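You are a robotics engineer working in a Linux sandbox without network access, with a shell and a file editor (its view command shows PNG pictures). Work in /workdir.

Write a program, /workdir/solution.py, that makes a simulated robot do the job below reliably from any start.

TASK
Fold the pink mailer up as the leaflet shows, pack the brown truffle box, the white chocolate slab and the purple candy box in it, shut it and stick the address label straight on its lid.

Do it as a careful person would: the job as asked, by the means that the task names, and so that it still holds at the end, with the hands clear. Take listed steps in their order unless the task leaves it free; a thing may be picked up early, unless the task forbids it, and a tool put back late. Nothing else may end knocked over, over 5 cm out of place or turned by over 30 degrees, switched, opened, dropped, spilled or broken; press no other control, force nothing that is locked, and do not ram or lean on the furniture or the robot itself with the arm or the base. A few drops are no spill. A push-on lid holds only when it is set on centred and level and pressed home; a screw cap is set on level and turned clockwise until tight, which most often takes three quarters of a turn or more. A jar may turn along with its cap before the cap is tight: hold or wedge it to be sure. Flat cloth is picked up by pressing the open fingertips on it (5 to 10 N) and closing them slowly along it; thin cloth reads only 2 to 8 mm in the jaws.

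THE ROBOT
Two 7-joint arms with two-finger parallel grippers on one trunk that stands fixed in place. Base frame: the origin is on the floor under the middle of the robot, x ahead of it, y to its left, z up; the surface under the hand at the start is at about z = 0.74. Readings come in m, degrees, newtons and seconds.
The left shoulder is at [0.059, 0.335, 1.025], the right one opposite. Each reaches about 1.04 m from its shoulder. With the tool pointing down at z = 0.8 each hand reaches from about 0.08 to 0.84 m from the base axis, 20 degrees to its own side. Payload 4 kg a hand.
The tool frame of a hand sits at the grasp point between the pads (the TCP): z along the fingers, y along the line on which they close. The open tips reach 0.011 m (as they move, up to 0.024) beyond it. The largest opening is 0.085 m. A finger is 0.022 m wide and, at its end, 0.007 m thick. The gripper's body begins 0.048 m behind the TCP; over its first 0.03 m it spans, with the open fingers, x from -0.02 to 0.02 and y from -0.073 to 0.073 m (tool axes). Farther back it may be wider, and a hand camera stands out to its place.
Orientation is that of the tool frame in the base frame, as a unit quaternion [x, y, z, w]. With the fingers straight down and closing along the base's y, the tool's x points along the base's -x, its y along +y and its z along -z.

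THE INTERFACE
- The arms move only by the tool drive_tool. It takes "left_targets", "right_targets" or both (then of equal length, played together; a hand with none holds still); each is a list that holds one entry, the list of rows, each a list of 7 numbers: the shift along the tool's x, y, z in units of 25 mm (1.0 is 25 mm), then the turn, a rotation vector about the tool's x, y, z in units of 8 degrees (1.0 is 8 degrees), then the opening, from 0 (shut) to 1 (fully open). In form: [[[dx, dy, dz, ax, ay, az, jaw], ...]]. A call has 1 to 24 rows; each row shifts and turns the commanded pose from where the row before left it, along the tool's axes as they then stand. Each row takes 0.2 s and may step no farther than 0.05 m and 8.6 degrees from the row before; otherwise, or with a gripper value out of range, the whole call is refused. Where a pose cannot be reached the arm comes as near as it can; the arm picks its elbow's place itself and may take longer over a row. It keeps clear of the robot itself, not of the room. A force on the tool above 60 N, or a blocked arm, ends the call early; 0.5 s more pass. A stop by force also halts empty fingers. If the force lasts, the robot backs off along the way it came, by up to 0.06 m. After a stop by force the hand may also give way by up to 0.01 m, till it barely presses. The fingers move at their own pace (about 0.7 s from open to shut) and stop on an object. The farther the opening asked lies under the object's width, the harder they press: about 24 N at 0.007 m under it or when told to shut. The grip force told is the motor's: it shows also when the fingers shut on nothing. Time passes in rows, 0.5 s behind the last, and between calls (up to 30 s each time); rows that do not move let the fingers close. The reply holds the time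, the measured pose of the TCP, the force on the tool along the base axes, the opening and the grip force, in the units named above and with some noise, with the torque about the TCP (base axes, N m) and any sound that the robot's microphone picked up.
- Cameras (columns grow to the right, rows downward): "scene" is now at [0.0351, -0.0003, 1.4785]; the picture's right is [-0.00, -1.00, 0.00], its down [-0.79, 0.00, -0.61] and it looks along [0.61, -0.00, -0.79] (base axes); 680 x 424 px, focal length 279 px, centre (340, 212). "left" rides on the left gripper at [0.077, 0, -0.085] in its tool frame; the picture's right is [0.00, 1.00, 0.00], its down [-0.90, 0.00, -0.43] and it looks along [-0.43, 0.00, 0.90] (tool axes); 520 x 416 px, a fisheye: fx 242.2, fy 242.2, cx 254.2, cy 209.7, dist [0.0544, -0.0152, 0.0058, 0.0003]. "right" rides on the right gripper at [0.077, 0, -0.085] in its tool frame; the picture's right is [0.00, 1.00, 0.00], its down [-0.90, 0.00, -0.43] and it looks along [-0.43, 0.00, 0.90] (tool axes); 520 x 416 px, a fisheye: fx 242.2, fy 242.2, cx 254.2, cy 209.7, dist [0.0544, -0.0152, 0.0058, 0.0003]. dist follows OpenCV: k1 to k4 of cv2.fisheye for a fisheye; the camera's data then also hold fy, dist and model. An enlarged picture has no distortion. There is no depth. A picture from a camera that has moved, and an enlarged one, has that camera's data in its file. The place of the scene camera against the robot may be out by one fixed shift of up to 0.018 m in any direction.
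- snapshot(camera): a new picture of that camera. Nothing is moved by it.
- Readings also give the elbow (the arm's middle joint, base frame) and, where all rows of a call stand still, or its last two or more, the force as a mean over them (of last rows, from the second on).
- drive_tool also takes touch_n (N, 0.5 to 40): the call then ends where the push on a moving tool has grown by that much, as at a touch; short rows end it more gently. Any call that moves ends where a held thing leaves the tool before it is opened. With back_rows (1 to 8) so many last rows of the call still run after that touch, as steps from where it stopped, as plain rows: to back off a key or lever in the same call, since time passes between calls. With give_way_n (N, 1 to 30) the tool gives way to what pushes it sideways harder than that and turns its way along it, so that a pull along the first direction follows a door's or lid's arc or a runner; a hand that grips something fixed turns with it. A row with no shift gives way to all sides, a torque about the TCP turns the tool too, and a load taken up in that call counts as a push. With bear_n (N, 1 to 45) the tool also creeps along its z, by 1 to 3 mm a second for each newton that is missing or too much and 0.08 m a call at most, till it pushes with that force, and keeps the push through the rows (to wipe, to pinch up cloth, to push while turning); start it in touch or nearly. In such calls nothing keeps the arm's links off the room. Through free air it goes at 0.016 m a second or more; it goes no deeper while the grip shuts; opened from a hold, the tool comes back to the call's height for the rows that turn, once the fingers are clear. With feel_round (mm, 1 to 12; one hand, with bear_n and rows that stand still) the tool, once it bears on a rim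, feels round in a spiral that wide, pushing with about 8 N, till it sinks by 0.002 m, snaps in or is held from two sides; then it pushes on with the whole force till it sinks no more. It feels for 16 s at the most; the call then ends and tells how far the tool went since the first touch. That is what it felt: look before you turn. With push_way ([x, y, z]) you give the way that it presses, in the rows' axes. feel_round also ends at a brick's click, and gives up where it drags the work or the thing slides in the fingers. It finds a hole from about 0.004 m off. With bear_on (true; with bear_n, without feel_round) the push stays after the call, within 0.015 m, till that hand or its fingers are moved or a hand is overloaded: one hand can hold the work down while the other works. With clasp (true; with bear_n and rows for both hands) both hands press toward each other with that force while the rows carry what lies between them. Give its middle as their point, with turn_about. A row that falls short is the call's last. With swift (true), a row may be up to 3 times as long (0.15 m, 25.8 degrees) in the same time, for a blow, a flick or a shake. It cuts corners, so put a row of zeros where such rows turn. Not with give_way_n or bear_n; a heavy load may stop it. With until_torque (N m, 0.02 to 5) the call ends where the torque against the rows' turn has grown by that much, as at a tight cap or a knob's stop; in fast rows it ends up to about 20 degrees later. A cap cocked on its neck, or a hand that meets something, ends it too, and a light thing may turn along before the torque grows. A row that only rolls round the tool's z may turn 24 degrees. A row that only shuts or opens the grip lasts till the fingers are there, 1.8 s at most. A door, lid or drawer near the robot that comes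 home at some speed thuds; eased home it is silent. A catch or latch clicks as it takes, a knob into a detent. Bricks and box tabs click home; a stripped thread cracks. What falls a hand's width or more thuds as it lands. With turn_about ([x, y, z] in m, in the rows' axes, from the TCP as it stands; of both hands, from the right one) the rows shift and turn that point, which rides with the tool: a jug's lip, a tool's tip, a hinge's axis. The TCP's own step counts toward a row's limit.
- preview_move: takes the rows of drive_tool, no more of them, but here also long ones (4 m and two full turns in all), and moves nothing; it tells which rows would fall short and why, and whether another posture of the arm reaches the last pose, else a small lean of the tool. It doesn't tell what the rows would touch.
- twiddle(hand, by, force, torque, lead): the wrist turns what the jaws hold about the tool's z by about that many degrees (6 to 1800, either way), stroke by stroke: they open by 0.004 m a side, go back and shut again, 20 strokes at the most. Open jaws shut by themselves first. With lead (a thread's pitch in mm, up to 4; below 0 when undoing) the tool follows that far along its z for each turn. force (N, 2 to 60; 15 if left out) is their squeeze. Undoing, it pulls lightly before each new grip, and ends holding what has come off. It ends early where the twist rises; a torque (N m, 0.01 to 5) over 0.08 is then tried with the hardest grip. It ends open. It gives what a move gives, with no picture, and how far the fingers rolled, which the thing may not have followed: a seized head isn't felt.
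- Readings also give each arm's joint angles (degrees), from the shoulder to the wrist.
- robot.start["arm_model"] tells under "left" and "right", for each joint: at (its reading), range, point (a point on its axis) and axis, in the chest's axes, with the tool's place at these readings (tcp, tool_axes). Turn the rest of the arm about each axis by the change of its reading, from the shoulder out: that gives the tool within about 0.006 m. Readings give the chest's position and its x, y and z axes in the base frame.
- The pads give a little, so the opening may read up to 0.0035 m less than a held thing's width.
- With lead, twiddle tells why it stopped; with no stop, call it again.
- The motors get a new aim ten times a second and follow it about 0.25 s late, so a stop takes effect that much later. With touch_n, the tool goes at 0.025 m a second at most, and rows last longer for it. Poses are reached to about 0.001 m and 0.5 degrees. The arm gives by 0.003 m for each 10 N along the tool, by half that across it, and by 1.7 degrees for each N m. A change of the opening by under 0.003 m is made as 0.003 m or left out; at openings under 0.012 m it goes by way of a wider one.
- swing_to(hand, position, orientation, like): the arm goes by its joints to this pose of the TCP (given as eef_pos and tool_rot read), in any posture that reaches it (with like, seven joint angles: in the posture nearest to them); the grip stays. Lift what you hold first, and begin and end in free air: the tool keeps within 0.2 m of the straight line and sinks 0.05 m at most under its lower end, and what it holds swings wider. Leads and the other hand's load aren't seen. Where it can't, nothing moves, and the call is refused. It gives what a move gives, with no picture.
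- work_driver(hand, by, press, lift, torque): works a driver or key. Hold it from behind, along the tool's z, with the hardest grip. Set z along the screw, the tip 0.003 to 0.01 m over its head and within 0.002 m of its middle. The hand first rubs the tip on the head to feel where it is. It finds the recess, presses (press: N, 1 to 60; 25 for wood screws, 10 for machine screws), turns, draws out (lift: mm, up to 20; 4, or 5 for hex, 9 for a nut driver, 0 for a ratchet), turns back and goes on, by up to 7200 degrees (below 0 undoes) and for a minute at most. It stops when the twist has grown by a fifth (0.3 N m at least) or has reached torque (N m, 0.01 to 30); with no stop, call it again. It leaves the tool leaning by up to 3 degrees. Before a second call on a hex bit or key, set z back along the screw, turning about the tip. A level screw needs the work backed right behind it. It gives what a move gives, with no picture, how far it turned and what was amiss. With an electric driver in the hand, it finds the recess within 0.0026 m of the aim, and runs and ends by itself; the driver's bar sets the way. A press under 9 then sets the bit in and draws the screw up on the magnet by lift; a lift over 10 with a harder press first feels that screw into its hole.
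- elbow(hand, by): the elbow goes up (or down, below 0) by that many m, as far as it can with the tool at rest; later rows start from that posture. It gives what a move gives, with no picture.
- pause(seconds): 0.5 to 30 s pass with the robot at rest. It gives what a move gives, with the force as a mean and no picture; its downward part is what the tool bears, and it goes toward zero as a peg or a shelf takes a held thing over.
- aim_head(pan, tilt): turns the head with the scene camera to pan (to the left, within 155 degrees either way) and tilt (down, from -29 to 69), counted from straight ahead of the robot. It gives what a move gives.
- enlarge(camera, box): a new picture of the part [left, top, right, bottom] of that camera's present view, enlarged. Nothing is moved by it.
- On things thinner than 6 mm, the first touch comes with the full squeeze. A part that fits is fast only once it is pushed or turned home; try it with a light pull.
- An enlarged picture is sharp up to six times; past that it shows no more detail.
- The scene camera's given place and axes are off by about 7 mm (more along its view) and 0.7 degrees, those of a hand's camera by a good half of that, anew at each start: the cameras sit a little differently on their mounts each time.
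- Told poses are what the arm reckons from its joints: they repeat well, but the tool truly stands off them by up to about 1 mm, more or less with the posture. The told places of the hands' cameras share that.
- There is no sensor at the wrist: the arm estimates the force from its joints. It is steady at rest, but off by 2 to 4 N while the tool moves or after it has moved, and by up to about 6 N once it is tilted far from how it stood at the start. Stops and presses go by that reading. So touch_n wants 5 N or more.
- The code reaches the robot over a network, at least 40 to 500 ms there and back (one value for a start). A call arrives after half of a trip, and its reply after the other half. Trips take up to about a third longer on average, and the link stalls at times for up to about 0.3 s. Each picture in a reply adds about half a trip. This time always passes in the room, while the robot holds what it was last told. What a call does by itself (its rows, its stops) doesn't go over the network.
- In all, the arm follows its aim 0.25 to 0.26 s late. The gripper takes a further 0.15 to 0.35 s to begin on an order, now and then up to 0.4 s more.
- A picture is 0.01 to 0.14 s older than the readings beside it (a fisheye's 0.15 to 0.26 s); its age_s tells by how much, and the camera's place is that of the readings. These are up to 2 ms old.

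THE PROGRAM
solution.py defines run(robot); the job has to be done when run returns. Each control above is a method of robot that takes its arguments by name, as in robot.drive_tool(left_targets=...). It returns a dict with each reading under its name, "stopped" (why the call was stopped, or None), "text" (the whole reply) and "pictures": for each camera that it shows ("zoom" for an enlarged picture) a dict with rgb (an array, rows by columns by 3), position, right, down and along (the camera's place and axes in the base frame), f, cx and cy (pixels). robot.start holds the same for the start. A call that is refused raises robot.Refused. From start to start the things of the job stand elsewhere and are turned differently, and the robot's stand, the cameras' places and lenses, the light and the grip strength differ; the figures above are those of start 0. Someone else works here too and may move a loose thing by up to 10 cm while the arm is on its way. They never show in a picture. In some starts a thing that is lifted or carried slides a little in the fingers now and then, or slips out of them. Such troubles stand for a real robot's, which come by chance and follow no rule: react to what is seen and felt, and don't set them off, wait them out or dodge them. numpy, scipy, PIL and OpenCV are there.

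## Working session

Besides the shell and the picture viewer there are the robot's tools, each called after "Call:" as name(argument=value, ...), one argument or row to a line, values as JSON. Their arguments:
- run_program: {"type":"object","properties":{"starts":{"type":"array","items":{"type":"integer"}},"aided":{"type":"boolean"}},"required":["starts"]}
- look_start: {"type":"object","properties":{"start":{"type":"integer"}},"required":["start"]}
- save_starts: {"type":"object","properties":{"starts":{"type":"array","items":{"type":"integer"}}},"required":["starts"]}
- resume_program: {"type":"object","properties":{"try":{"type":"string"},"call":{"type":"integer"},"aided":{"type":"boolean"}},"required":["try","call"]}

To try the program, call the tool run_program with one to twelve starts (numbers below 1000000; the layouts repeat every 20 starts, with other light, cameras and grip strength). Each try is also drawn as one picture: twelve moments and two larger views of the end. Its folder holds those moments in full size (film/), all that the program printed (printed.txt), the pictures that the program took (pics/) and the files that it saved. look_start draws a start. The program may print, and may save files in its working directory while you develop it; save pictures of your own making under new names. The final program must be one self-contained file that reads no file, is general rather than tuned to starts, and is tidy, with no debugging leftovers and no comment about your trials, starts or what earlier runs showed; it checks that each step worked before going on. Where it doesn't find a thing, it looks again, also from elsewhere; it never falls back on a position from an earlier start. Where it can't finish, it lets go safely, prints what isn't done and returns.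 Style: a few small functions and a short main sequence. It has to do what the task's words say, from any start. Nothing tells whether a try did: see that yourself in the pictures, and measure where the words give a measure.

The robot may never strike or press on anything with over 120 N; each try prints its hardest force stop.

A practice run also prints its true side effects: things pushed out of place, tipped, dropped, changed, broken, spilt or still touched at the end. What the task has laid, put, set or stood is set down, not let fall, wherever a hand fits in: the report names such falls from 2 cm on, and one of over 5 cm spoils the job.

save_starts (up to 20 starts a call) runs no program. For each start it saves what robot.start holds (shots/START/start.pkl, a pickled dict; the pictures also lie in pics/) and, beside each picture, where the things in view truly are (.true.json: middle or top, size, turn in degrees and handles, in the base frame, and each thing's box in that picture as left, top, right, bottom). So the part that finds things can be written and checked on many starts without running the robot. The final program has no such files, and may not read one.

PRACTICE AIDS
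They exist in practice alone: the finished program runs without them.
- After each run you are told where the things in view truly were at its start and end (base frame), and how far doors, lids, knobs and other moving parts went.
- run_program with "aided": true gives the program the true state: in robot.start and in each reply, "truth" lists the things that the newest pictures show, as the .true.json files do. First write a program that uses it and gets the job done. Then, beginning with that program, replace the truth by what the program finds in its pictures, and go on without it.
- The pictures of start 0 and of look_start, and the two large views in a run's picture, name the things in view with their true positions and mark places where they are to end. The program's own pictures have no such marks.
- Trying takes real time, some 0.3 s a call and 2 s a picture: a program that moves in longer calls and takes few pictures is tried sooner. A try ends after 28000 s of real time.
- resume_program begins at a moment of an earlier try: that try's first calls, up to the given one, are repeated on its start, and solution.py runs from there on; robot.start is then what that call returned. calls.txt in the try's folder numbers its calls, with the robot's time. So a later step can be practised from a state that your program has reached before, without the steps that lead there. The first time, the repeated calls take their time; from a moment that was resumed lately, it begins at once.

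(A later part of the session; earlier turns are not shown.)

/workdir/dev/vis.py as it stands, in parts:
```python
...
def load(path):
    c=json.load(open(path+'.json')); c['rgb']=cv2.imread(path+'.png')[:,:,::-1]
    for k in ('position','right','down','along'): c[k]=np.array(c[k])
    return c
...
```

```bash
cd /workdir; ls; cat dev/base.py; cat dev/e.py
```

```text
dev
pics
runs
shots
solution.py
start0
import json, time
import numpy as np, cv2
from scipy.spatial.transform import Rotation as Rot

def rz(a): return Rot.from_euler('z',a,degrees=True).as_matrix()
def rax(ax,a):
    ax=np.asarray(ax,float); return Rot.from_rotvec(ax/np.linalg.norm(ax)*np.radians(a)).as_matrix()
DOWN=np.diag([-1.,1.,-1.])
def V(*a): return np.array(a,float)
class Bot:
    def __init__(s,robot):
        s.r=robot; s.last=robot.start; s.rd=dict(robot.start); s.p={}; s.R={}; s.jaw={}
        for h in ('left','right'):
            s.sync(h); s.jaw[h]=min(1,s.rd[h+'_gripper_width']/0.085)
    def pos(s,h): return np.array(s.rd[h+'_eef_pos'])
    def rot(s,h): return Rot.from_quat(s.rd[h+'_tool_rot']).as_matrix()
    def sync(s,h): s.p[h]=s.pos(h); s.R[h]=s.rot(h)
    def take(s,r):
        s.last=r; s.rd.update(r); return r
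    def rows(s,h,way,step,turn):
        out=[]; p,R,j=s.p[h],s.R[h],s.jaw[h]
        for w in way:
            p1=p if w[0] is None else np.array(w[0],float); R1=R if len(w)<2 or w[1] is None else w[1]; j1=j if len(w)<3 or w[2] is None else w[2]
            rv=Rot.from_matrix(R.T@R1).as_rotvec()
            n=max(1,int(np.ceil(np.linalg.norm(p1-p)/step-1e-6)),int(np.ceil(np.degrees(np.linalg.norm(rv))/turn-1e-6)))
            for i in range(1,n+1):
                out.append((p+(p1-p)*i/n,R@Rot.from_rotvec(rv*i/n).as_matrix(),j1))
            p,R,j=p1,R1,j1
        return out
    def go(s,left=None,right=None,step=0.04,turn=8,**kw):
        P={h:s.rows(h,w,step,turn) for h,w in (('left',left),('right',right)) if w}
        n=max(len(v) for v in P.values())
        for v in P.values(): v+= [v[-1]]*(n-len(v))
        for k in range(0,n,24):
            a={}
            for h,v in P.items():
                rows=[]
                for p,R,j in v[k:k+24]:
                    d=s.R[h].T@(p-s.p[h])/0.025; rv=np.degrees(Rot.from_matrix(s.R[h].T@R).as_rotvec())/8
                    rows.append([float(x) for x in (*d,*rv,j)]); s.p[h],s.R[h],s.jaw[h]=p,R,j
                a[h+'_targets']=[rows]
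            r=s.take(s.r.drive_tool(**a,**kw))
            notes=[l for l in r['text'].split('\n') if not l.startswith(('clock','left_','right_','chest','head','left joints','right joints','stopped in row'))]
            if notes: print('NOTE',' | '.join(notes)[:500])
            if r['stopped']:
                for h in P: s.sync(h)
                break
            for h in P:
                if np.linalg.norm(s.pos(h)-s.p[h])>0.03 or h+' hand out of reach' in r['text']:
                    print('SHORT',h,np.round((s.pos(h)-s.p[h])*1000),s.rd[h+'_joint angles']); s.sync(h)
        return r
    def show(s,tag=''):
        r=s.last
        print(tag,'t',r.get('clock'),'stop',r.get('stopped'))
        for h in ('left','right'):
            print('  ',h[0],s.rd[h+'_eef_pos'],'err',np.round((s.pos(h)-s.p[h])*1000,1),'F',s.rd[h+'_contact_force'],'w',s.rd[h+'_gripper_width'])
def frame(z,x):
    z=np.array(z,float); z/=np.linalg.norm(z); x=np.array(x,float); x-=z*(x@z); x/=np.linalg.norm(x)
    return np.column_stack([x,np.cross(z,x),z])
ZB=0.748; ZF=0.751; TIP=0.024
def proj(c,P):
    d=np.asarray(P,float)-c['position']; z=d@c['along']
    return np.stack([c['cx']+c['f']*(d@c['right'])/z,c['cy']+c['f']*(d@c['down'])/z],-1)
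class X(Bot):
    def __init__(s,robot):
        super().__init__(robot); s.T={}
        s.cam=robot.snapshot(camera='scene'); s.tr(s.cam); s.cam=s.cam['pictures']['scene']; s.setM()
    def tr(s,r):
        s.now={t['name']:t for t in r.get('truth',[])}; s.T.update(s.now)
    def setM(s):
        m=s.T['pink mailer']; s.c=V(*m['centre'][:2],ZB); s.yaw=m['yaw']+90; s.M=rz(s.yaw)
    def W(s,x,y,z): return s.c+s.M@V(x,y,z)
    def tip(s,x,y,z,R=DOWN,j=None,off=(0,0,TIP)):
        R=s.M@R; return (s.W(x,y,z)-R@V(*off),R,j)
    def see(s,tag='',at=(0.03,0,0.04),r=0.24,only=None):
        u=proj(s.cam,s.W(*at)); k=r*s.cam['f']/((s.W(*at)-s.cam['position'])@s.cam['along'])
        s.tr(s.r.enlarge(camera='scene',box=[int(u[0]-k),int(u[1]-k*.62),int(u[0]+k),int(u[1]+k*.62)])); s.rep(tag,only)
    def snap(s,cam,tag='',only=None):
        s.tr(s.r.snapshot(camera=cam)); s.rep(tag,only)
    def rep(s,tag,only=None):
        m=s.now.get('pink mailer',{})
        print(tag,m.get('centre'),m.get('yaw'),m.get('tilt'),' '.join(''.join(w[0] for w in n.split()[2:]).upper()+'=%g'%t['now'] for n,t in sorted(s.now.items()) if abs(t.get('now',0))>0.9))
    def f(s,tag=''):
        o=[tag,'t%.0f'%s.rd['clock']]
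        for h in ('left','right'):
            t=s.M.T@(s.pos(h)+s.rot(h)@V(0,0,TIP)-s.c)
            o+=[h[0],np.round(t*1000,1).tolist(),'F',s.rd[h+'_contact_force'],'w',round(s.rd[h+'_gripper_width']*1000,1)]
        if s.last.get('stopped'): o.append('STOP '+s.last['stopped'][11:75])
        print(*o)
def ext(w):
    """How far the fingertips reach beyond the TCP at opening w."""
    return float(np.interp(w,[0,0.02,0.034,0.05,0.065,0.075,0.085],[0.024,0.0238,0.023,0.0208,0.0176,0.0147,0.011]))
def run(robot):
    b=X(robot)
    RL=rax([0,1,0],35)@rz(180)@DOWN
    RR=rax([0,1,0],-8)@rz(90)@DOWN   # tool y = -X
    w=0.045; J=w/0.085
    off=(0,w/2,ext(w))
    b.go(left=[b.tip(0.05,0.2,0.2,rz(90)@DOWN,0),b.tip(0.05,0.2,0.2,RL,0)],right=[b.tip(-0.1,-0.1,0.2,rz(a)@DOWN,J) for a in (0,-90,-180,-270)])
    P=lambda x,z:b.tip(x,-0.03,z,RR,J,off)
    b.go(left=[b.tip(-0.01,-0.03,0.015,RL)],right=[P(-0.126,0.008)])
    b.go(left=[b.tip(-0.01,-0.03,-0.008,RL)],step=0.005); b.f('press')
    def g(t): print(t,np.round(1000*(b.pos('right')+b.rot('right')@V(*off)-b.c),1),b.rd['right_contact_force'],b.rd['right_gripper_width'],b.rd['left_contact_force'])
    sm=dict(at=(-0.07,0.04,0.03),r=0.06)
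    z0=0.0002
    b.go(right=[P(-0.126,z0)],step=0.002); 
    b.go(right=[P(-0.108,z0)],step=0.005); 
    L=0.108-0.0565
    def arc(a): a=np.radians(a); return P(-0.0565-L*np.cos(a),z0+0.054*np.sin(a))
    for a in (20,40):
        b.go(right=[arc(a-15),arc(a-10),arc(a-5),arc(a)]); 
    b.go(right=[P(-0.135,0.035)],step=0.01); b.see('off',**sm)
    b.go(left=[b.tip(-0.01,-0.03,0.03,RL),b.tip(0.035,0.05,0.03,RL),b.tip(0.035,0.05,-0.008,RL)],step=0.01)
    b.go(right=[b.tip(-0.15,-0.1,0.1,rz(a)@DOWN,0) for a in (-270,-180,-90,0)])
    def Q(a,r=0.045):
        lean=float(np.interp(a,[0,60,110,150],[15,10,0,0])); t=np.radians(a)
        R=rax([0,1,0],-lean)@DOWN
        return b.tip(-0.0565-r*np.cos(t)-0.0015*np.sin(t),-0.05,max(0.005,0.0015+r*np.sin(t)),R,0,(-0.009,0,0.023))
    b.go(right=[b.tip(-0.15,-0.05,0.1,DOWN,0),b.tip(-0.15,-0.05,0.02,DOWN,0),Q(4,0.075),Q(5,0.062)])
    last=5
    for a in (60,90,110,130,150,165):
        b.go(right=[Q(x,np.interp(x,[5,30],[0.062,0.045])) for x in np.arange(last,a+1,5)]); b.f(a); b.see(a,**sm)
        last=a-50
        b.go(right=[Q(x,np.interp(x,[5,30],[0.062,0.045])) for x in np.arange(a,last-1,-5)]); b.see('off',**sm)
    robot.pause(seconds=30); b.see('later')
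```

```bash
cd /workdir; cat dev/geo.py dev/kin.py dev/vis.py dev/sheet.py; ls runs; ls shots/9 shots/9/pics
```

```text
def hand_boxes(w):
    e=ext(w); f=w/0.085; B=[]
    def box(x0,x1,y0,y1,z0,z1): B.append((V((x0+x1)/2,(y0+y1)/2,(z0+z1)/2),np.eye(3),np.abs(V(x1-x0,y1-y0,z1-z0))/2))
    def link(hx,a,b,r):
        d=V(0,b[0]-a[0],b[1]-a[1]); L=np.linalg.norm(d)
        B.append((V(0,(a[0]+b[0])/2,(a[1]+b[1])/2),frame(d,[1,0,0]),V(hx,r,L/2+r)))
    for s in (1,-1):
        box(-.011,.011,s*w/2,s*(w/2+.0065),e-.0375,e); box(-.008,.008,s*w/2,s*(w/2+.0125),e-.04,e-.007)
        box(-.014,.014,s*(w/2+.002),s*(w/2+.028),e-.054,e-.04)
        k=(s*(.056+.009*f**.6),-.063-.025*f)
        link(.014,(s*(w/2+.024),e-.049),k,.0065); link(.019,(s*(w/2+.0075),e-.044),(s*.013,-.079),.006); link(.008,k,(s*.031,-.085),.007)
    box(-.02,.02,-.04,.04,-.1,-.065); box(-.015,.015,-.022,.022,-.07,-.049)
    for a in (0,45): 
        B.append((V(0,0,-.15),rz(a),V(.034,.034,.05))); B.append((V(0,0,-.28),rz(a),V(.04,.04,.08)))
    box(-.056,-.03,-.016,.016,-.121,-.083); box(.06,.097,-.014,.014,-.117,-.083); box(.03,.07,-.006,.006,-.127,-.1); box(.03,.078,-.046,.046,-.17,-.135)
    return B
_g=np.array([(x,y,z) for x in (-1,0,1) for y in (-1,0,1) for z in (-1,-.5,0,.5,1)],float)
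def world_boxes(p,R,w): return [(p+R@c,R@Q,s) for c,Q,s in hand_boxes(w)]
def box_pts(B): return np.vstack([c+(_g*s)@Q.T for c,Q,s in B])
def box_dist(B,P):
    best=9
    for c,Q,s in B:
        d=np.abs((P-c)@Q)-s; best=min(best,(np.linalg.norm(np.maximum(d,0),axis=1)+np.minimum(d.max(1),0)).min())
    return best
def clearance(A,B): return min(box_dist(A,box_pts(B)),box_dist(B,box_pts(A)))
import pickle, numpy as np
from scipy.spatial.transform import Rotation as Rot
AM=pickle.load(open('/workdir/shots/0/start.pkl','rb'))['arm_model']
CH=np.array([0,0,1.0249])
def rod(a,t):
    K=np.array([[0,-a[2],a[1]],[a[2],0,-a[0]],[-a[1],a[0],0]]); return np.eye(3)+np.sin(t)*K+(1-np.cos(t))*K@K
def fk(h,q):
    m=AM[h]; R=np.eye(3); t=np.zeros(3); P=[];A=[]
    for p,a,q0,qi in zip(np.array(m['point']),np.array(m['axis']),m['at'],q):
        a=a/np.linalg.norm(a); P.append(R@p+t+CH); A.append(R@a)
        Q=rod(a,np.radians(qi-q0)); t=t+R@(p-Q@p); R=R@Q
    return R@np.array(m['tcp'])+t+CH, R@np.array(m['tool_axes']).T, np.array(P), np.array(A)
def ik(h,p,R,q,it=60,null=True):
    q=np.array(q,float); lo,hi=np.array(AM[h]['range']).T
    for _ in range(it):
        c,Rc,P,A=fk(h,q)
        e=np.r_[p-c,0.3*Rot.from_matrix(R@Rc.T).as_rotvec()]
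        J=np.vstack([np.cross(A,c-P).T,0.3*A.T])
        Ji=J.T@np.linalg.inv(J@J.T+1e-4*np.eye(6)); d=Ji@e
        if null:
            m=np.minimum(q-lo,hi-q); g=np.where(m<25,(25-m)/25,0)*np.sign((lo+hi)/2-q)*0.05
            d+=(np.eye(7)-Ji@J)@g
        q=np.clip(q+np.degrees(d*min(1,0.2/(np.abs(d).max()+1e-9))),lo,hi)
        if np.linalg.norm(e)<2e-4 and _>3: break
    return q,np.linalg.norm(e)
import json, numpy as np, cv2
def load(path):
    c=json.load(open(path+'.json')); c['rgb']=cv2.imread(path+'.png')[:,:,::-1]
    for k in ('position','right','down','along'): c[k]=np.array(c[k])
    return c
def project(c,P):
    d=np.asarray(P,float)-c['position']
    x,y,z=d@c['right'],d@c['down'],d@c['along']
    if c.get('model')=='fisheye':
        r=np.hypot(x,y)+1e-12; th=np.arctan2(r,z); k=c['dist']
        td=th*(1+k[0]*th**2+k[1]*th**4+k[2]*th**6+k[3]*th**8)
        return np.stack([c['cx']+c['f']*td*x/r,c['cy']+c['fy']*td*y/r],-1)
    z=np.maximum(z,1e-6)
    return np.stack([c['cx']+c['f']*x/z,c['cy']+c['f']*y/z],-1)
def top(c,x0,x1,y0,y1,z,res):
    xs=np.arange(x1,x0,-res); ys=np.arange(y1,y0,-res)
    X,Y=np.meshgrid(xs,ys,indexing='ij')
    uv=project(c,np.stack([X,Y,np.full_like(X,z)],-1)).astype(np.float32)
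    return cv2.remap(c['rgb'],uv[...,0],uv[...,1],cv2.INTER_CUBIC)
import sys,glob,cv2,numpy as np
d=sorted(glob.glob('runs/*'))[-1] if len(sys.argv)<2 or sys.argv[1]=='-' else sorted(glob.glob('runs/'+sys.argv[1]+'*'))[-1]
f=[x for x in sorted(glob.glob(d+'/pics/*.png')) if '/000_' not in x]
sel=sys.argv[2] if len(sys.argv)>2 else '1:'
f=eval('f['+sel+']') if ':' in sel else [f[int(i)] for i in sel.split(',')]
cols=int(sys.argv[3]) if len(sys.argv)>3 else 3
w=int(sys.argv[4]) if len(sys.argv)>4 else 440; h=int(w*0.66)
ims=[]
for x in f:
    im=cv2.imread(x); k=min(w/im.shape[1],h/im.shape[0]); im=cv2.resize(im,None,fx=k,fy=k,interpolation=cv2.INTER_AREA)
    o=np.zeros((h,w,3),np.uint8); o[:im.shape[0],:im.shape[1]]=im[:h,:w]
    cv2.putText(o,x.split('/')[-1][:-4],(3,14),0,0.5,(0,255,255),1); ims.append(o)
while len(ims)%cols: ims.append(np.zeros((h,w,3),np.uint8))
cv2.imwrite('pics/s.png',np.vstack([np.hstack(ims[i:i+cols]) for i in range(0,len(ims),cols)]))
print(d,len(f))
002_start4
003_start4
004_start4
005_start4
006_start4
007_start4
008_start4
009_start4
010_start4
011_start4
012_start4
013_start4
014_start4
015_start4
016_start4
017_start4
018_start4
019_start4
shots/9:
pics
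start.pkl

shots/9/pics:
000_left.json
000_left.png
000_left.true.json
000_right.json
000_right.png
000_right.true.json
000_scene.json
000_scene.png
000_scene.true.json
```

```bash
cd /workdir; ls pics start0 start0/pics; cat shots/9/pics/000_scene.true.json | python3 -c "
import json,sys
d=json.load(sys.stdin)
for t in (d if isinstance(d,list) else d.get('things',d)): print(t)
"
```

```text
pics:
all0.png
all12.png
all18.png
all6.png
g.png
s.png
top.png

start0:
pics

start0/pics:
000_left.json
000_left.png
000_right.json
000_right.png
000_scene.json
000_scene.png
{'name': 'pink mailer', 'centre': [0.549, -0.051, 0.749], 'size': [0.186, 0.113, 0.003], 'yaw': 0.0, 'tilt': 0, 'foot_top_z': [0.748, 0.751], 'box': [330, 163, 370, 211]}
{'name': 'brown truffle box', 'centre': [0.639, 0.343, 0.757], 'size': [0.09, 0.04, 0.019], 'yaw': 98.0, 'tilt': 0, 'foot_top_z': [0.748, 0.767], 'box': [214, 159, 244, 175]}
{'name': 'pink mailer inside', 'top': [0.549, -0.047, 0.751], 'size': [0.142, 0.086], 'yaw': 0.0}
{'name': 'white chocolate slab', 'centre': [0.476, 0.308, 0.756], 'size': [0.085, 0.04, 0.016], 'yaw': -105.0, 'tilt': 0, 'foot_top_z': [0.748, 0.764], 'box': [216, 200, 248, 217]}
{'name': 'purple candy box', 'centre': [0.374, 0.26, 0.757], 'size': [0.06, 0.042, 0.019], 'yaw': 17.0, 'tilt': 0, 'foot_top_z': [0.748, 0.767], 'box': [233, 226, 253, 251]}
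{'name': 'address label', 'centre': [0.513, -0.34, 0.824], 'size': [0.07, 0.05, 0.0], 'yaw': -90.0, 'tilt': 0, 'foot_top_z': [0.823, 0.824], 'box': [435, 170, 463, 185]}
{'name': 'pink mailer front wall', 'centre': [0.55, -0.139, 0.749], 'moves': 'turns', 'axis': [-1.0, -0.01, 0.0], 'pivot': [0.549, -0.107, 0.749], 'now': 0.0, 'shut_open': [90.0, 0.0], 'box': [364, 163, 390, 209]}
{'name': 'pink mailer left front ear', 'centre': [0.435, -0.138, 0.749], 'handles': [[0.415, -0.135, 0.749]], 'moves': 'turns', 'axis': [-0.01, 1.0, 0.0], 'pivot': [0.46, -0.14, 0.749], 'now': -0.0, 'shut_open': [90.0, 0.0], 'box': [370, 208, 390, 224]}
{'name': 'parcel board', 'centre': [0.56, -0.02, 0.744], 'size': [0.8, 0.46, 0.008], 'yaw': -90.0, 'tilt': 0, 'foot_top_z': [0.74, 0.748], 'box': [198, 131, 484, 256]}
{'name': 'pink mailer left outer wall', 'centre': [0.424, -0.052, 0.749], 'moves': 'turns', 'axis': [-0.01, 1.0, 0.0], 'pivot': [0.456, -0.052, 0.749], 'now': -0.0, 'shut_open': [90.0, 0.0], 'box': [332, 210, 372, 231]}
{'name': 'pink mailer right front ear', 'centre': [0.665, -0.137, 0.749], 'handles': [[0.684, -0.133, 0.749]], 'moves': 'turns', 'axis': [0.01, -1.0, 0.0], 'pivot': [0.64, -0.139, 0.749], 'now': -0.0, 'shut_open': [90.0, 0.0], 'box': [364, 152, 382, 164]}
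{'name': 'pink mailer left wall top', 'centre': [0.389, -0.052, 0.749], 'moves': 'turns', 'axis': [-0.01, 1.0, 0.0], 'pivot': [0.393, -0.052, 0.749], 'now': -0.0, 'shut_open': [90.0, 0.0], 'box': [334, 228, 371, 232]}
{'name': 'pink mailer right outer wall', 'centre': [0.674, -0.05, 0.749], 'moves': 'turns', 'axis': [0.01, -1.0, 0.0], 'pivot': [0.642, -0.05, 0.749], 'now': 0.0, 'shut_open': [90.0, 0.0], 'box': [330, 149, 364, 164]}
{'name': 'pink mailer back wall', 'centre': [0.548, 0.037, 0.749], 'moves': 'turns', 'axis': [1.0, 0.01, 0.0], 'pivot': [0.549, 0.005, 0.749], 'now': -0.0, 'shut_open': [90.0, 0.0], 'box': [311, 165, 332, 212]}
{'name': 'label feeder', 'centre': [0.571, -0.34, 0.785], 'size': [0.12, 0.118, 0.075], 'yaw': -90.0, 'tilt': 0, 'foot_top_z': [0.748, 0.823], 'box': [416, 148, 468, 191]}
{'name': 'pink mailer left back ear', 'centre': [0.433, 0.035, 0.749], 'handles': [[0.414, 0.031, 0.749]], 'moves': 'turns', 'axis': [-0.01, 1.0, 0.0], 'pivot': [0.458, 0.037, 0.749], 'now': 0.0, 'shut_open': [90.0, 0.0], 'box': [312, 211, 332, 227]}
```

View /workdir/start0/pics/000_scene.png

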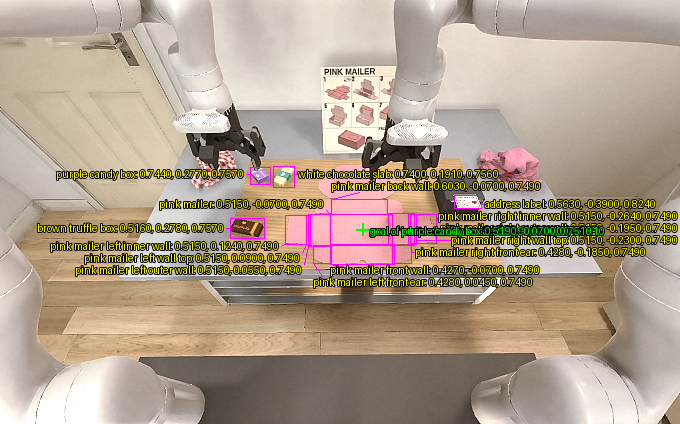

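View /workdir/shots/9/pics/000_scene.png

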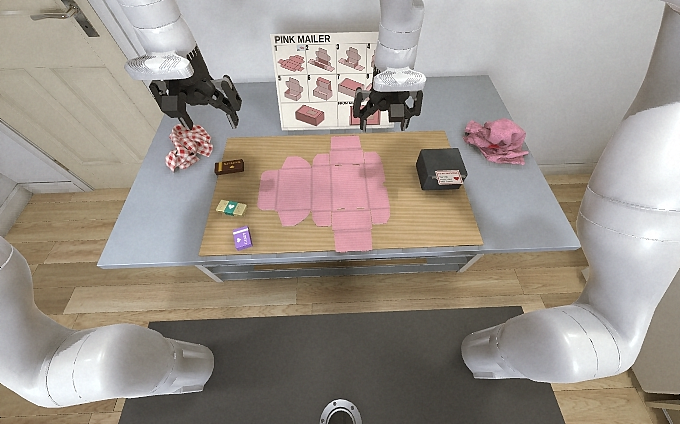

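```bash
cd /workdir; mkdir -p src; cat > src/a_motion.py <<'EOF'
import numpy as np
import cv2
from scipy.spatial.transform import Rotation

HANDS = ("left", "right")
DOWN = np.diag([-1.0, 1.0, -1.0])
TIP = 0.024                                   # shut fingertips beyond the TCP
OPEN = 0.085
LOWEST_ROLL = {"left": -40.0, "right": -320.0}  # each wrist rolls through one turn from here


class Failed(Exception):
    """A step did not work and cannot be mended."""


def vec(*a):
    return np.array(a, float)


def unit(deg):
    return vec(np.cos(np.radians(deg)), np.sin(np.radians(deg)), 0)


def turn(axis, deg):
    return Rotation.from_rotvec(np.radians(deg) * np.asarray(axis, float)).as_matrix()


def rz(deg):
    return turn((0, 0, 1), deg)


def wrap(deg, period=360):
    return (deg + period / 2) % period - period / 2


def other(hand):
    return HANDS[hand == "left"]


def attitude(roll, lean=0.0, toward=0.0):
    """Tool pointing down, rolled about the vertical, its wrist then leant toward an azimuth."""
    return turn(unit(toward + 90), lean) @ rz(roll) @ DOWN


def split_attitude(hand, R):
    """The lean (rotation vector) and the roll of an attitude, in degrees."""
    axis = np.cross((0, 0, 1), -R[:, 2])
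    lean = axis / (np.linalg.norm(axis) + 1e-12) * np.degrees(np.arccos(np.clip(-R[2, 2], -1, 1)))
    flat = turn(lean, -1) @ R @ DOWN
    low = LOWEST_ROLL[hand]
    return lean, (np.degrees(np.arctan2(flat[1, 0], flat[0, 0])) - low) % 360 + low


def finger_reach(width):
    """How far the fingertips reach beyond the TCP at an opening."""
    return float(np.interp(width, [0, .02, .034, .05, .065, .075, .085],
                           [.024, .0238, .023, .0208, .0176, .0147, .011]))


class Frame:
    """A level frame on the board; it turns poses given in it into base-frame poses."""

    def __init__(self, origin, yaw):
        self.origin, self.yaw, self.R = np.array(origin, float), yaw, rz(yaw)

    def point(self, *p):
        return self.origin + self.R @ vec(*p)

    def local(self, p):
        return (np.asarray(p) - self.origin) @ self.R

    def pose(self, p, R, width=None, spot=(0, 0, TIP)):
        """The pose that puts a spot of the tool (its shut tip, by default) at p."""
        R = self.R @ R
        return self.point(*p) + R @ (vec(0, 0, TIP) - spot), R, width


class Arms:
    """Moves the hands through poses (tip point, attitude, opening) and keeps the readings."""

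    def __init__(self, robot):
        self.robot, self.read, self.aim = robot, {}, {}
        self.note(robot.pause(seconds=0.5))
        for hand in HANDS:
            self.aim[hand] = (self.tip(hand), self.rot(hand), min(OPEN, self.width(hand)))

    def note(self, reply):
        self.read.update(reply)
        return reply

    def rot(self, hand):
        return Rotation.from_quat(self.read[hand + "_tool_rot"]).as_matrix()

    def tip(self, hand):
        return self.read[hand + "_eef_pos"] + TIP * self.rot(hand)[:, 2]

    def width(self, hand):
        return self.read[hand + "_gripper_width"]

    def force(self, hand):
        return vec(*self.read[hand + "_contact_force"])

    def steps(self, hand, way, step):
        out, (p, R, width) = [], self.aim[hand]
        for goal in way:
            p1, R1, width = (new if new is not None else old for new, old in zip(goal, (p, R, width)))
            (lean, roll), (lean1, roll1) = split_attitude(hand, R), split_attitude(hand, R1)
            angle = np.hypot(np.linalg.norm(lean1 - lean), roll1 - roll)
            n = int(np.ceil(max(np.linalg.norm(p1 - p) / step, angle / 7.5, 1) - 1e-6))
            for t in np.arange(1, n + 1) / n:
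                out.append((p + t * (p1 - p),
                            turn(lean + t * (lean1 - lean), 1) @ rz(roll + t * (roll1 - roll)) @ DOWN, width))
            p, R = p1, R1
        return out

    def rows(self, hand, steps):
        out = []
        for p1, R1, width in steps:
            p, R, _ = self.aim[hand]
            shift = R.T @ (p1 - TIP * R1[:, 2] - p + TIP * R[:, 2]) / 0.025
            spin = Rotation.from_matrix(R.T @ R1).as_rotvec(degrees=True) / 8
            out.append([float(x) for x in (*shift, *spin, width / OPEN)])
            self.aim[hand] = (p1, R1, width)
        return out

    def move(self, ways, step=0.04, **options):
        """Plays a list of poses for each hand named; tells whether they all ran to their end."""
        plans = {hand: self.steps(hand, way, step) for hand, way in ways.items()}
        count = max(map(len, plans.values()))
        for first in range(0, count, 24):
            span = range(first, min(count, first + 24))
            targets = {hand + "_targets": [self.rows(hand, [plan[min(i, len(plan) - 1)] for i in span])]
                       for hand, plan in plans.items()}
            reply = self.note(self.robot.drive_tool(**targets, **options))
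            halted = [h for h in plans if reply["stopped"] or h + " hand out of reach" in reply["text"]]
            for hand in halted:
                self.aim[hand] = (self.tip(hand), self.rot(hand), self.aim[hand][2])
            if halted:
                return False
        return True

    def go(self, hand, *way, **options):
        return self.move({hand: way}, **options)

    def grip(self, hand, width):
        self.go(hand, (None, None, width))
        return self.width(hand)

    def shifted(self, hand, by, width=None):
        return self.aim[hand][0] + by, None, width

    def backed(self, hand, by, width=None):
        """The present pose, drawn back along the fingers."""
        return self.shifted(hand, -by * self.aim[hand][1][:, 2], width)
EOF
cat > dev/dbg.py <<'EOF'

# ---------------- development helpers (truth) ----------------
ZB=0.748
def _proj(c,P):
    d=np.asarray(P,float)-c['position']; z=d@c['along']
    return np.stack([c['cx']+c['f']*(d@c['right'])/z,c['cy']+c['f']*(d@c['down'])/z],-1)
class Dev(Arms):
    def __init__(s,robot):
        s.T={}; s.calls=0; super().__init__(robot)
        r=robot.snapshot(camera='scene'); s.tr(r); s.cam=r['pictures']['scene']; s.setM()
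    def note(s,r):
        super().note(r)
        notes=[l for l in r['text'].split('\n') if l and not l.startswith(('clock','left_','right_','chest','head','left joints','right joints'))]
        if notes: print('NOTE',' | '.join(notes)[:300], [np.round(s.read[h+'_joint angles']).tolist() for h in HANDS if h+' hand out' in r['text']])
        return r
    def tr(s,r):
        s.now={t['name']:t for t in r.get('truth',[])}; s.T.update(s.now)
    def setM(s):
        m=s.T['pink mailer']; yaw=m['yaw']+90
        s.box=Frame((*m['centre'][:2],ZB),yaw); return s.box
    def see(s,tag='',at=(0.03,0,0.05),r=0.2):
        P=s.box.point(*at); u=_proj(s.cam,P); k=r*s.cam['f']/((P-s.cam['position'])@s.cam['along'])
        s.tr(s.robot.enlarge(camera='scene',box=[int(u[0]-k),int(u[1]-k*.7),int(u[0]+k),int(u[1]+k*.7)])); s.rep(tag)
    def snap(s,cam,tag=''):
        s.tr(s.robot.snapshot(camera=cam)); s.rep(tag)
    def rep(s,tag):
        m=s.now.get('pink mailer',{})
        print(' SEE',tag,m.get('centre'),m.get('yaw'),m.get('tilt'),' '.join(''.join(w[0] for w in n.split()[2:]).upper()+'=%.0f'%t['now'] for n,t in sorted(s.now.items()) if 'now' in t))
    def f(s,tag='',hands=HANDS):
        o=[tag,'t%.0f'%s.read['clock']]
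        for h in hands:
            o+=[h[0],np.round(s.box.local(s.tip(h))*1000,1).tolist(),'F',np.round(s.force(h)@s.box.R).astype(int).tolist(),'w',round(s.width(h)*1000,1)]
        print(*o)
EOF
cat > dev/e.py <<'EOF'
def run(robot):
    a=Dev(robot); B=a.box
    H,Wk='left','right'
    w=0.045
    RH=attitude(180-B.yaw+90,35,0)       # camera toward +X (under the lean)
    RH=attitude(180,35,0)
    RW=lambda lean: attitude(90,lean,180)  # tool y = -X
    spot=vec(0,w/2,finger_reach(w))
    Y=-0.03
    P=lambda x,z,lean=8:B.pose((x,Y,z),RW(lean),w,spot)
    a.move({H:[B.pose((0.05,Y,0.2),RH,0),B.pose((-0.01,Y,0.015),RH,0)],Wk:[P(-0.14,0.2),P(-0.126,0.01)]})
    a.go(H,B.pose((-0.01,Y,-0.008),RH),step=0.005); a.f('press')
    a.go(Wk,P(-0.126,0.0002),step=0.003)
    a.go(Wk,P(-0.108,0.0002),step=0.005); a.f('edge')
    def arc(t):
        L=np.interp(t,[0,40,80],[0.0515,0.0515,0.045]); t=np.radians(t)
        return P(-0.0565-L*np.cos(t),min(0.04,0.0002+0.054*np.sin(t)))
    a.go(Wk,*[arc(t) for t in range(5,76,5)]); a.f('up'); a.see('up',at=(-0.05,0,0.03),r=0.14)
    def pin(t,r=0.03,width=0,dz=0.0):
        return B.pose((-0.0565-r*np.cos(np.radians(t)),Y,0.0015+dz+r*np.sin(np.radians(t))),RW(90-t),width)
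    a.go(Wk,pin(90,width=0.02),step=0.01); a.grip(Wk,0); a.f('pinch')
    a.go(H,a.backed(H,0.05),B.pose((0.25,Y,0.25),attitude(180,10,0)))
    a.see('pinched',at=(-0.05,0,0.03),r=0.14)
    for pk in (130,140,145):
        a.go(Wk,*[pin(t,dz=-0.002*min(1,(t-90)/20)) for t in range(95,pk+1,5)]); a.f(pk,[Wk]); a.see(pk,at=(-0.05,0,0.03),r=0.14)
        a.go(Wk,*[pin(t,dz=-0.001) for t in range(pk-5,89,-5)]); a.grip(Wk,0.03); a.see('rest',at=(-0.05,0,0.03),r=0.14)
        if pk<145: a.go(Wk,pin(90,width=0.03)); a.grip(Wk,0)
    a.go(Wk,a.shifted(Wk,vec(0,0,0.15))); a.see('end')
EOF
cat > mk.sh <<'EOF'
#!/bin/bash
cd /workdir; cat src/a_motion.py dev/dbg.py "$@" > solution.py; python3 -c "import ast;ast.parse(open('solution.py').read())"
EOF
chmod +x mk.sh; ./mk.sh dev/e.py
```

```text
(no output)
```

Call:
run_program(
  starts=[9],
  aided=true,
)

```text
start 9: the program ran to its end; ended at 48 s after 34 calls; force stops 0; side effects: none; picture: runs/020_start9/film.png
truly, at the start (base frame, m): pink mailer middle [0.549, -0.051, 0.749], turned 0.0 degrees; brown truffle box middle [0.639, 0.343, 0.757], turned 98.0 degrees; pink mailer inside top [0.549, -0.047, 0.751], turned 0.0 degrees; white chocolate slab middle [0.476, 0.308, 0.756], turned -105.0 degrees; purple candy box middle [0.374, 0.26, 0.757], turned 17.0 degrees; address label middle [0.513, -0.34, 0.824], turned -90.0 degrees; pink mailer front wall middle [0.55, -0.139, 0.749], turned to 0.0 degrees (shut 90.0, open 0.0); pink mailer left front ear middle [0.435, -0.138, 0.749], turned to -0.0 degrees (shut 90.0, open 0.0); parcel board middle [0.56, -0.02, 0.744], turned -90.0 degrees; pink mailer left outer wall middle [0.424, -0.052, 0.749], turned to -0.0 degrees (shut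 90.0, open 0.0); pink mailer right front ear middle [0.665, -0.137, 0.749], turned to -0.0 degrees (shut 90.0, open 0.0); pink mailer left wall top middle [0.389, -0.052, 0.749], turned to -0.0 degrees (shut 90.0, open 0.0); pink mailer right outer wall middle [0.674, -0.05, 0.749], turned to 0.0 degrees (shut 90.0, open 0.0); pink mailer back wall middle [0.548, 0.037, 0.749], turned to -0.0 degrees (shut 90.0, open 0.0); label feeder middle [0.571, -0.34, 0.785], turned -90.0 degrees; pink mailer left back ear middle [0.433, 0.035, 0.749], turned to 0.0 degrees (shut 90.0, open 0.0)
truly, at the end (base frame, m): pink mailer middle [0.549, -0.051, 0.749], turned 0.0 degrees; brown truffle box middle [0.639, 0.343, 0.757], turned 98.0 degrees; pink mailer inside top [0.549, -0.047, 0.751], turned 0.0 degrees; white chocolate slab middle [0.476, 0.308, 0.756], turned -105.0 degrees; purple candy box middle [0.374, 0.26, 0.757], turned 17.0 degrees; address label middle [0.513, -0.34, 0.824], turned -90.0 degrees; parcel board middle [0.56, -0.02, 0.744], turned -90.0 degrees; pink mailer front wall middle [0.55, -0.139, 0.749], turned to 0.0 degrees (shut 90.0, open 0.0); pink mailer right outer wall middle [0.674, -0.05, 0.749], turned to 0.0 degrees (shut 90.0, open 0.0); pink mailer right front ear middle [0.665, -0.137, 0.75], turned to 0.0 degrees (shut 90.0, open 0.0); pink mailer back wall middle [0.549, 0.037, 0.749], turned to 0.0 degrees (shut 90.0, open 0.0); pink mailer right wall top middle [0.709, -0.05, 0.75], turned to -0.0 degrees (shut 90.0, open 0.0); pink mailer right back ear middle [0.664, 0.036, 0.75], turned to 0.0 degrees (shut 90.0, open 0.0); pink mailer left outer wall middle [0.424, -0.052, 0.749], turned to 0.0 degrees (shut 90.0, open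 0.0); pink mailer left front ear middle [0.435, -0.139, 0.75], turned to 0.0 degrees (shut 90.0, open 0.0); pink mailer right inner wall middle [0.744, -0.05, 0.75], turned to -0.0 degrees (shut 90.0, open 0.0)
truly, parts that move: pink mailer front wall turns from 90 (shut) to 0 (open) degrees: 0 at the start, 0 to 0 on the way, 0 at the end; pink mailer left front ear turns from 90 (shut) to 0 (open) degrees: -0 at the start, -0 to -0 on the way, 0 at the end; pink mailer left outer wall turns from 90 (shut) to 0 (open) degrees: -0 at the start, -0 to -0 on the way, 0 at the end; pink mailer right front ear turns from 90 (shut) to 0 (open) degrees: -0 at the start, -0 to -0 on the way, 0 at the end; pink mailer left wall top turns from 90 (shut) to 0 (open) degrees: -0 at the start, -0 to -0 on the way, -0 at the end; pink mailer right outer wall turns from 90 (shut) to 0 (open) degrees: 0 at the start, 0 to 0 on the way, 0 at the end; pink mailer back wall turns from 90 (shut) to 0 (open) degrees: -0 at the start, -0 to -0 on the way, 0 at the end; pink mailer left back ear turns from 90 (shut) to 0 (open) degrees: 0 at the start, 0 to 0 on the way, 0 at the end
press t12 l [-10.9, -30.4, 8.5] F [7, 7, 24] w 0.0 r [-103.6, -29.4, 11.6] F [2, 1, 0] w 45.1
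edge t15 l [-11.0, -30.5, 8.5] F [6, 6, 24] w 0.0 r [-86.7, -30.4, 3.8] F [-2, 1, 2] w 45.6
up t19 l [-11.2, -30.7, 8.5] F [6, 6, 24] w 0.0 r [-45.4, -29.6, 41.4] F [0, 0, -1] w 45.1
 SEE up [0.549, -0.051, 0.749] 0.0 0 BW=0 FW=0 LFE=0 LOW=0 RBE=0 RFE=0 RIW=-0 ROW=0 RWT=-0
pinch t22 l [-11.2, -30.9, 8.5] F [5, 5, 23] w 0.0 r [-56.1, -29.2, 32.8] F [0, 1, -1] w 0.0
 SEE pinched [0.549, -0.051, 0.749] 0.0 0 BW=0 FW=0 LFE=0 LOW=0 RBE=0 RFE=0 RIW=-0 ROW=0 RWT=-0
130 t27 r [-36.8, -29.5, 23.4] F [0, 0, 0] w 0.0
 SEE 130 [0.549, -0.051, 0.749] 0.0 0 BW=0 FW=0 LFE=0 LOW=0 RBE=0 RFE=0 RIW=-0 ROW=0 RWT=-0
 SEE rest [0.549, -0.051, 0.749] 0.0 0 BW=0 FW=0 LFE=0 LOW=0 RBE=0 RFE=0 RIW=-0 ROW=0 RWT=-0
NOTE right hand out of reach, approached as far as the arm can: row 9 (row 9: the arm would meet the other arm; short by 0.003 m and 3.0 degrees) [[50.0, 76.0, 29.0, 38.0, 5.0, 95.0, -36.0]]
140 t36 r [-36.2, -29.7, 22.0] F [1, -1, 0] w 0.0
 SEE 140 [0.549, -0.051, 0.749] 0.0 0 BW=0 FW=0 LFE=0 LOW=0 RBE=0 RFE=0 RIW=-0 ROW=0 RWT=-0
NOTE right hand out of reach, approached as far as the arm can: row 1 (row 1: the arm would meet the other arm; short by 0.002 m and 3.0 degrees) [[50.0, 76.0, 29.0, 38.0, 5.0, 95.0, -36.0]]
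 SEE rest [0.549, -0.051, 0.749] 0.0 0 BW=0 FW=0 LFE=0 LOW=0 RBE=0 RFE=0 RIW=-0 ROW=0 RWT=-0
NOTE right hand out of reach, approached as far as the arm can: row 10 (row 10: the arm would meet the other arm; short by 0.005 m and 5.0 degrees) [[50.0, 76.0, 28.0, 38.0, 6.0, 95.0, -36.0]]
145 t44 r [-36.4, -29.6, 21.8] F [0, 0, -1] w 0.0
 SEE 145 [0.549, -0.051, 0.749] 0.0 0 BW=0 FW=0 LFE=0 LOW=0 RBE=0 RFE=0 RIW=-0 ROW=0 RWT=-0
NOTE right hand out of reach, approached as far as the arm can: row 1 (row 1: the arm would meet the other arm; short by 0.003 m and 4.0 degrees) [[50.0, 76.0, 28.0, 38.0, 6.0, 95.0, -36.0]]
 SEE rest [0.549, -0.051, 0.749] 0.0 0 BW=0 FW=0 LFE=0 LOW=0 RBE=0 RFE=0 RIW=-0 ROW=0 RWT=-0
NOTE right hand out of reach, approached as far as the arm can: row 2 (row 2: the arm would meet the other arm; short by 0.006 m and 0.0 degrees) [[50.0, 70.0, 28.0, 37.0, 8.0, 100.0, -33.0]]
 SEE end [0.549, -0.051, 0.749] 0.0 0 BW=0 FW=0 LFE=0 LOW=0 RBE=0 RFE=0 RIW=-0 ROW=0 RWT=-0
```

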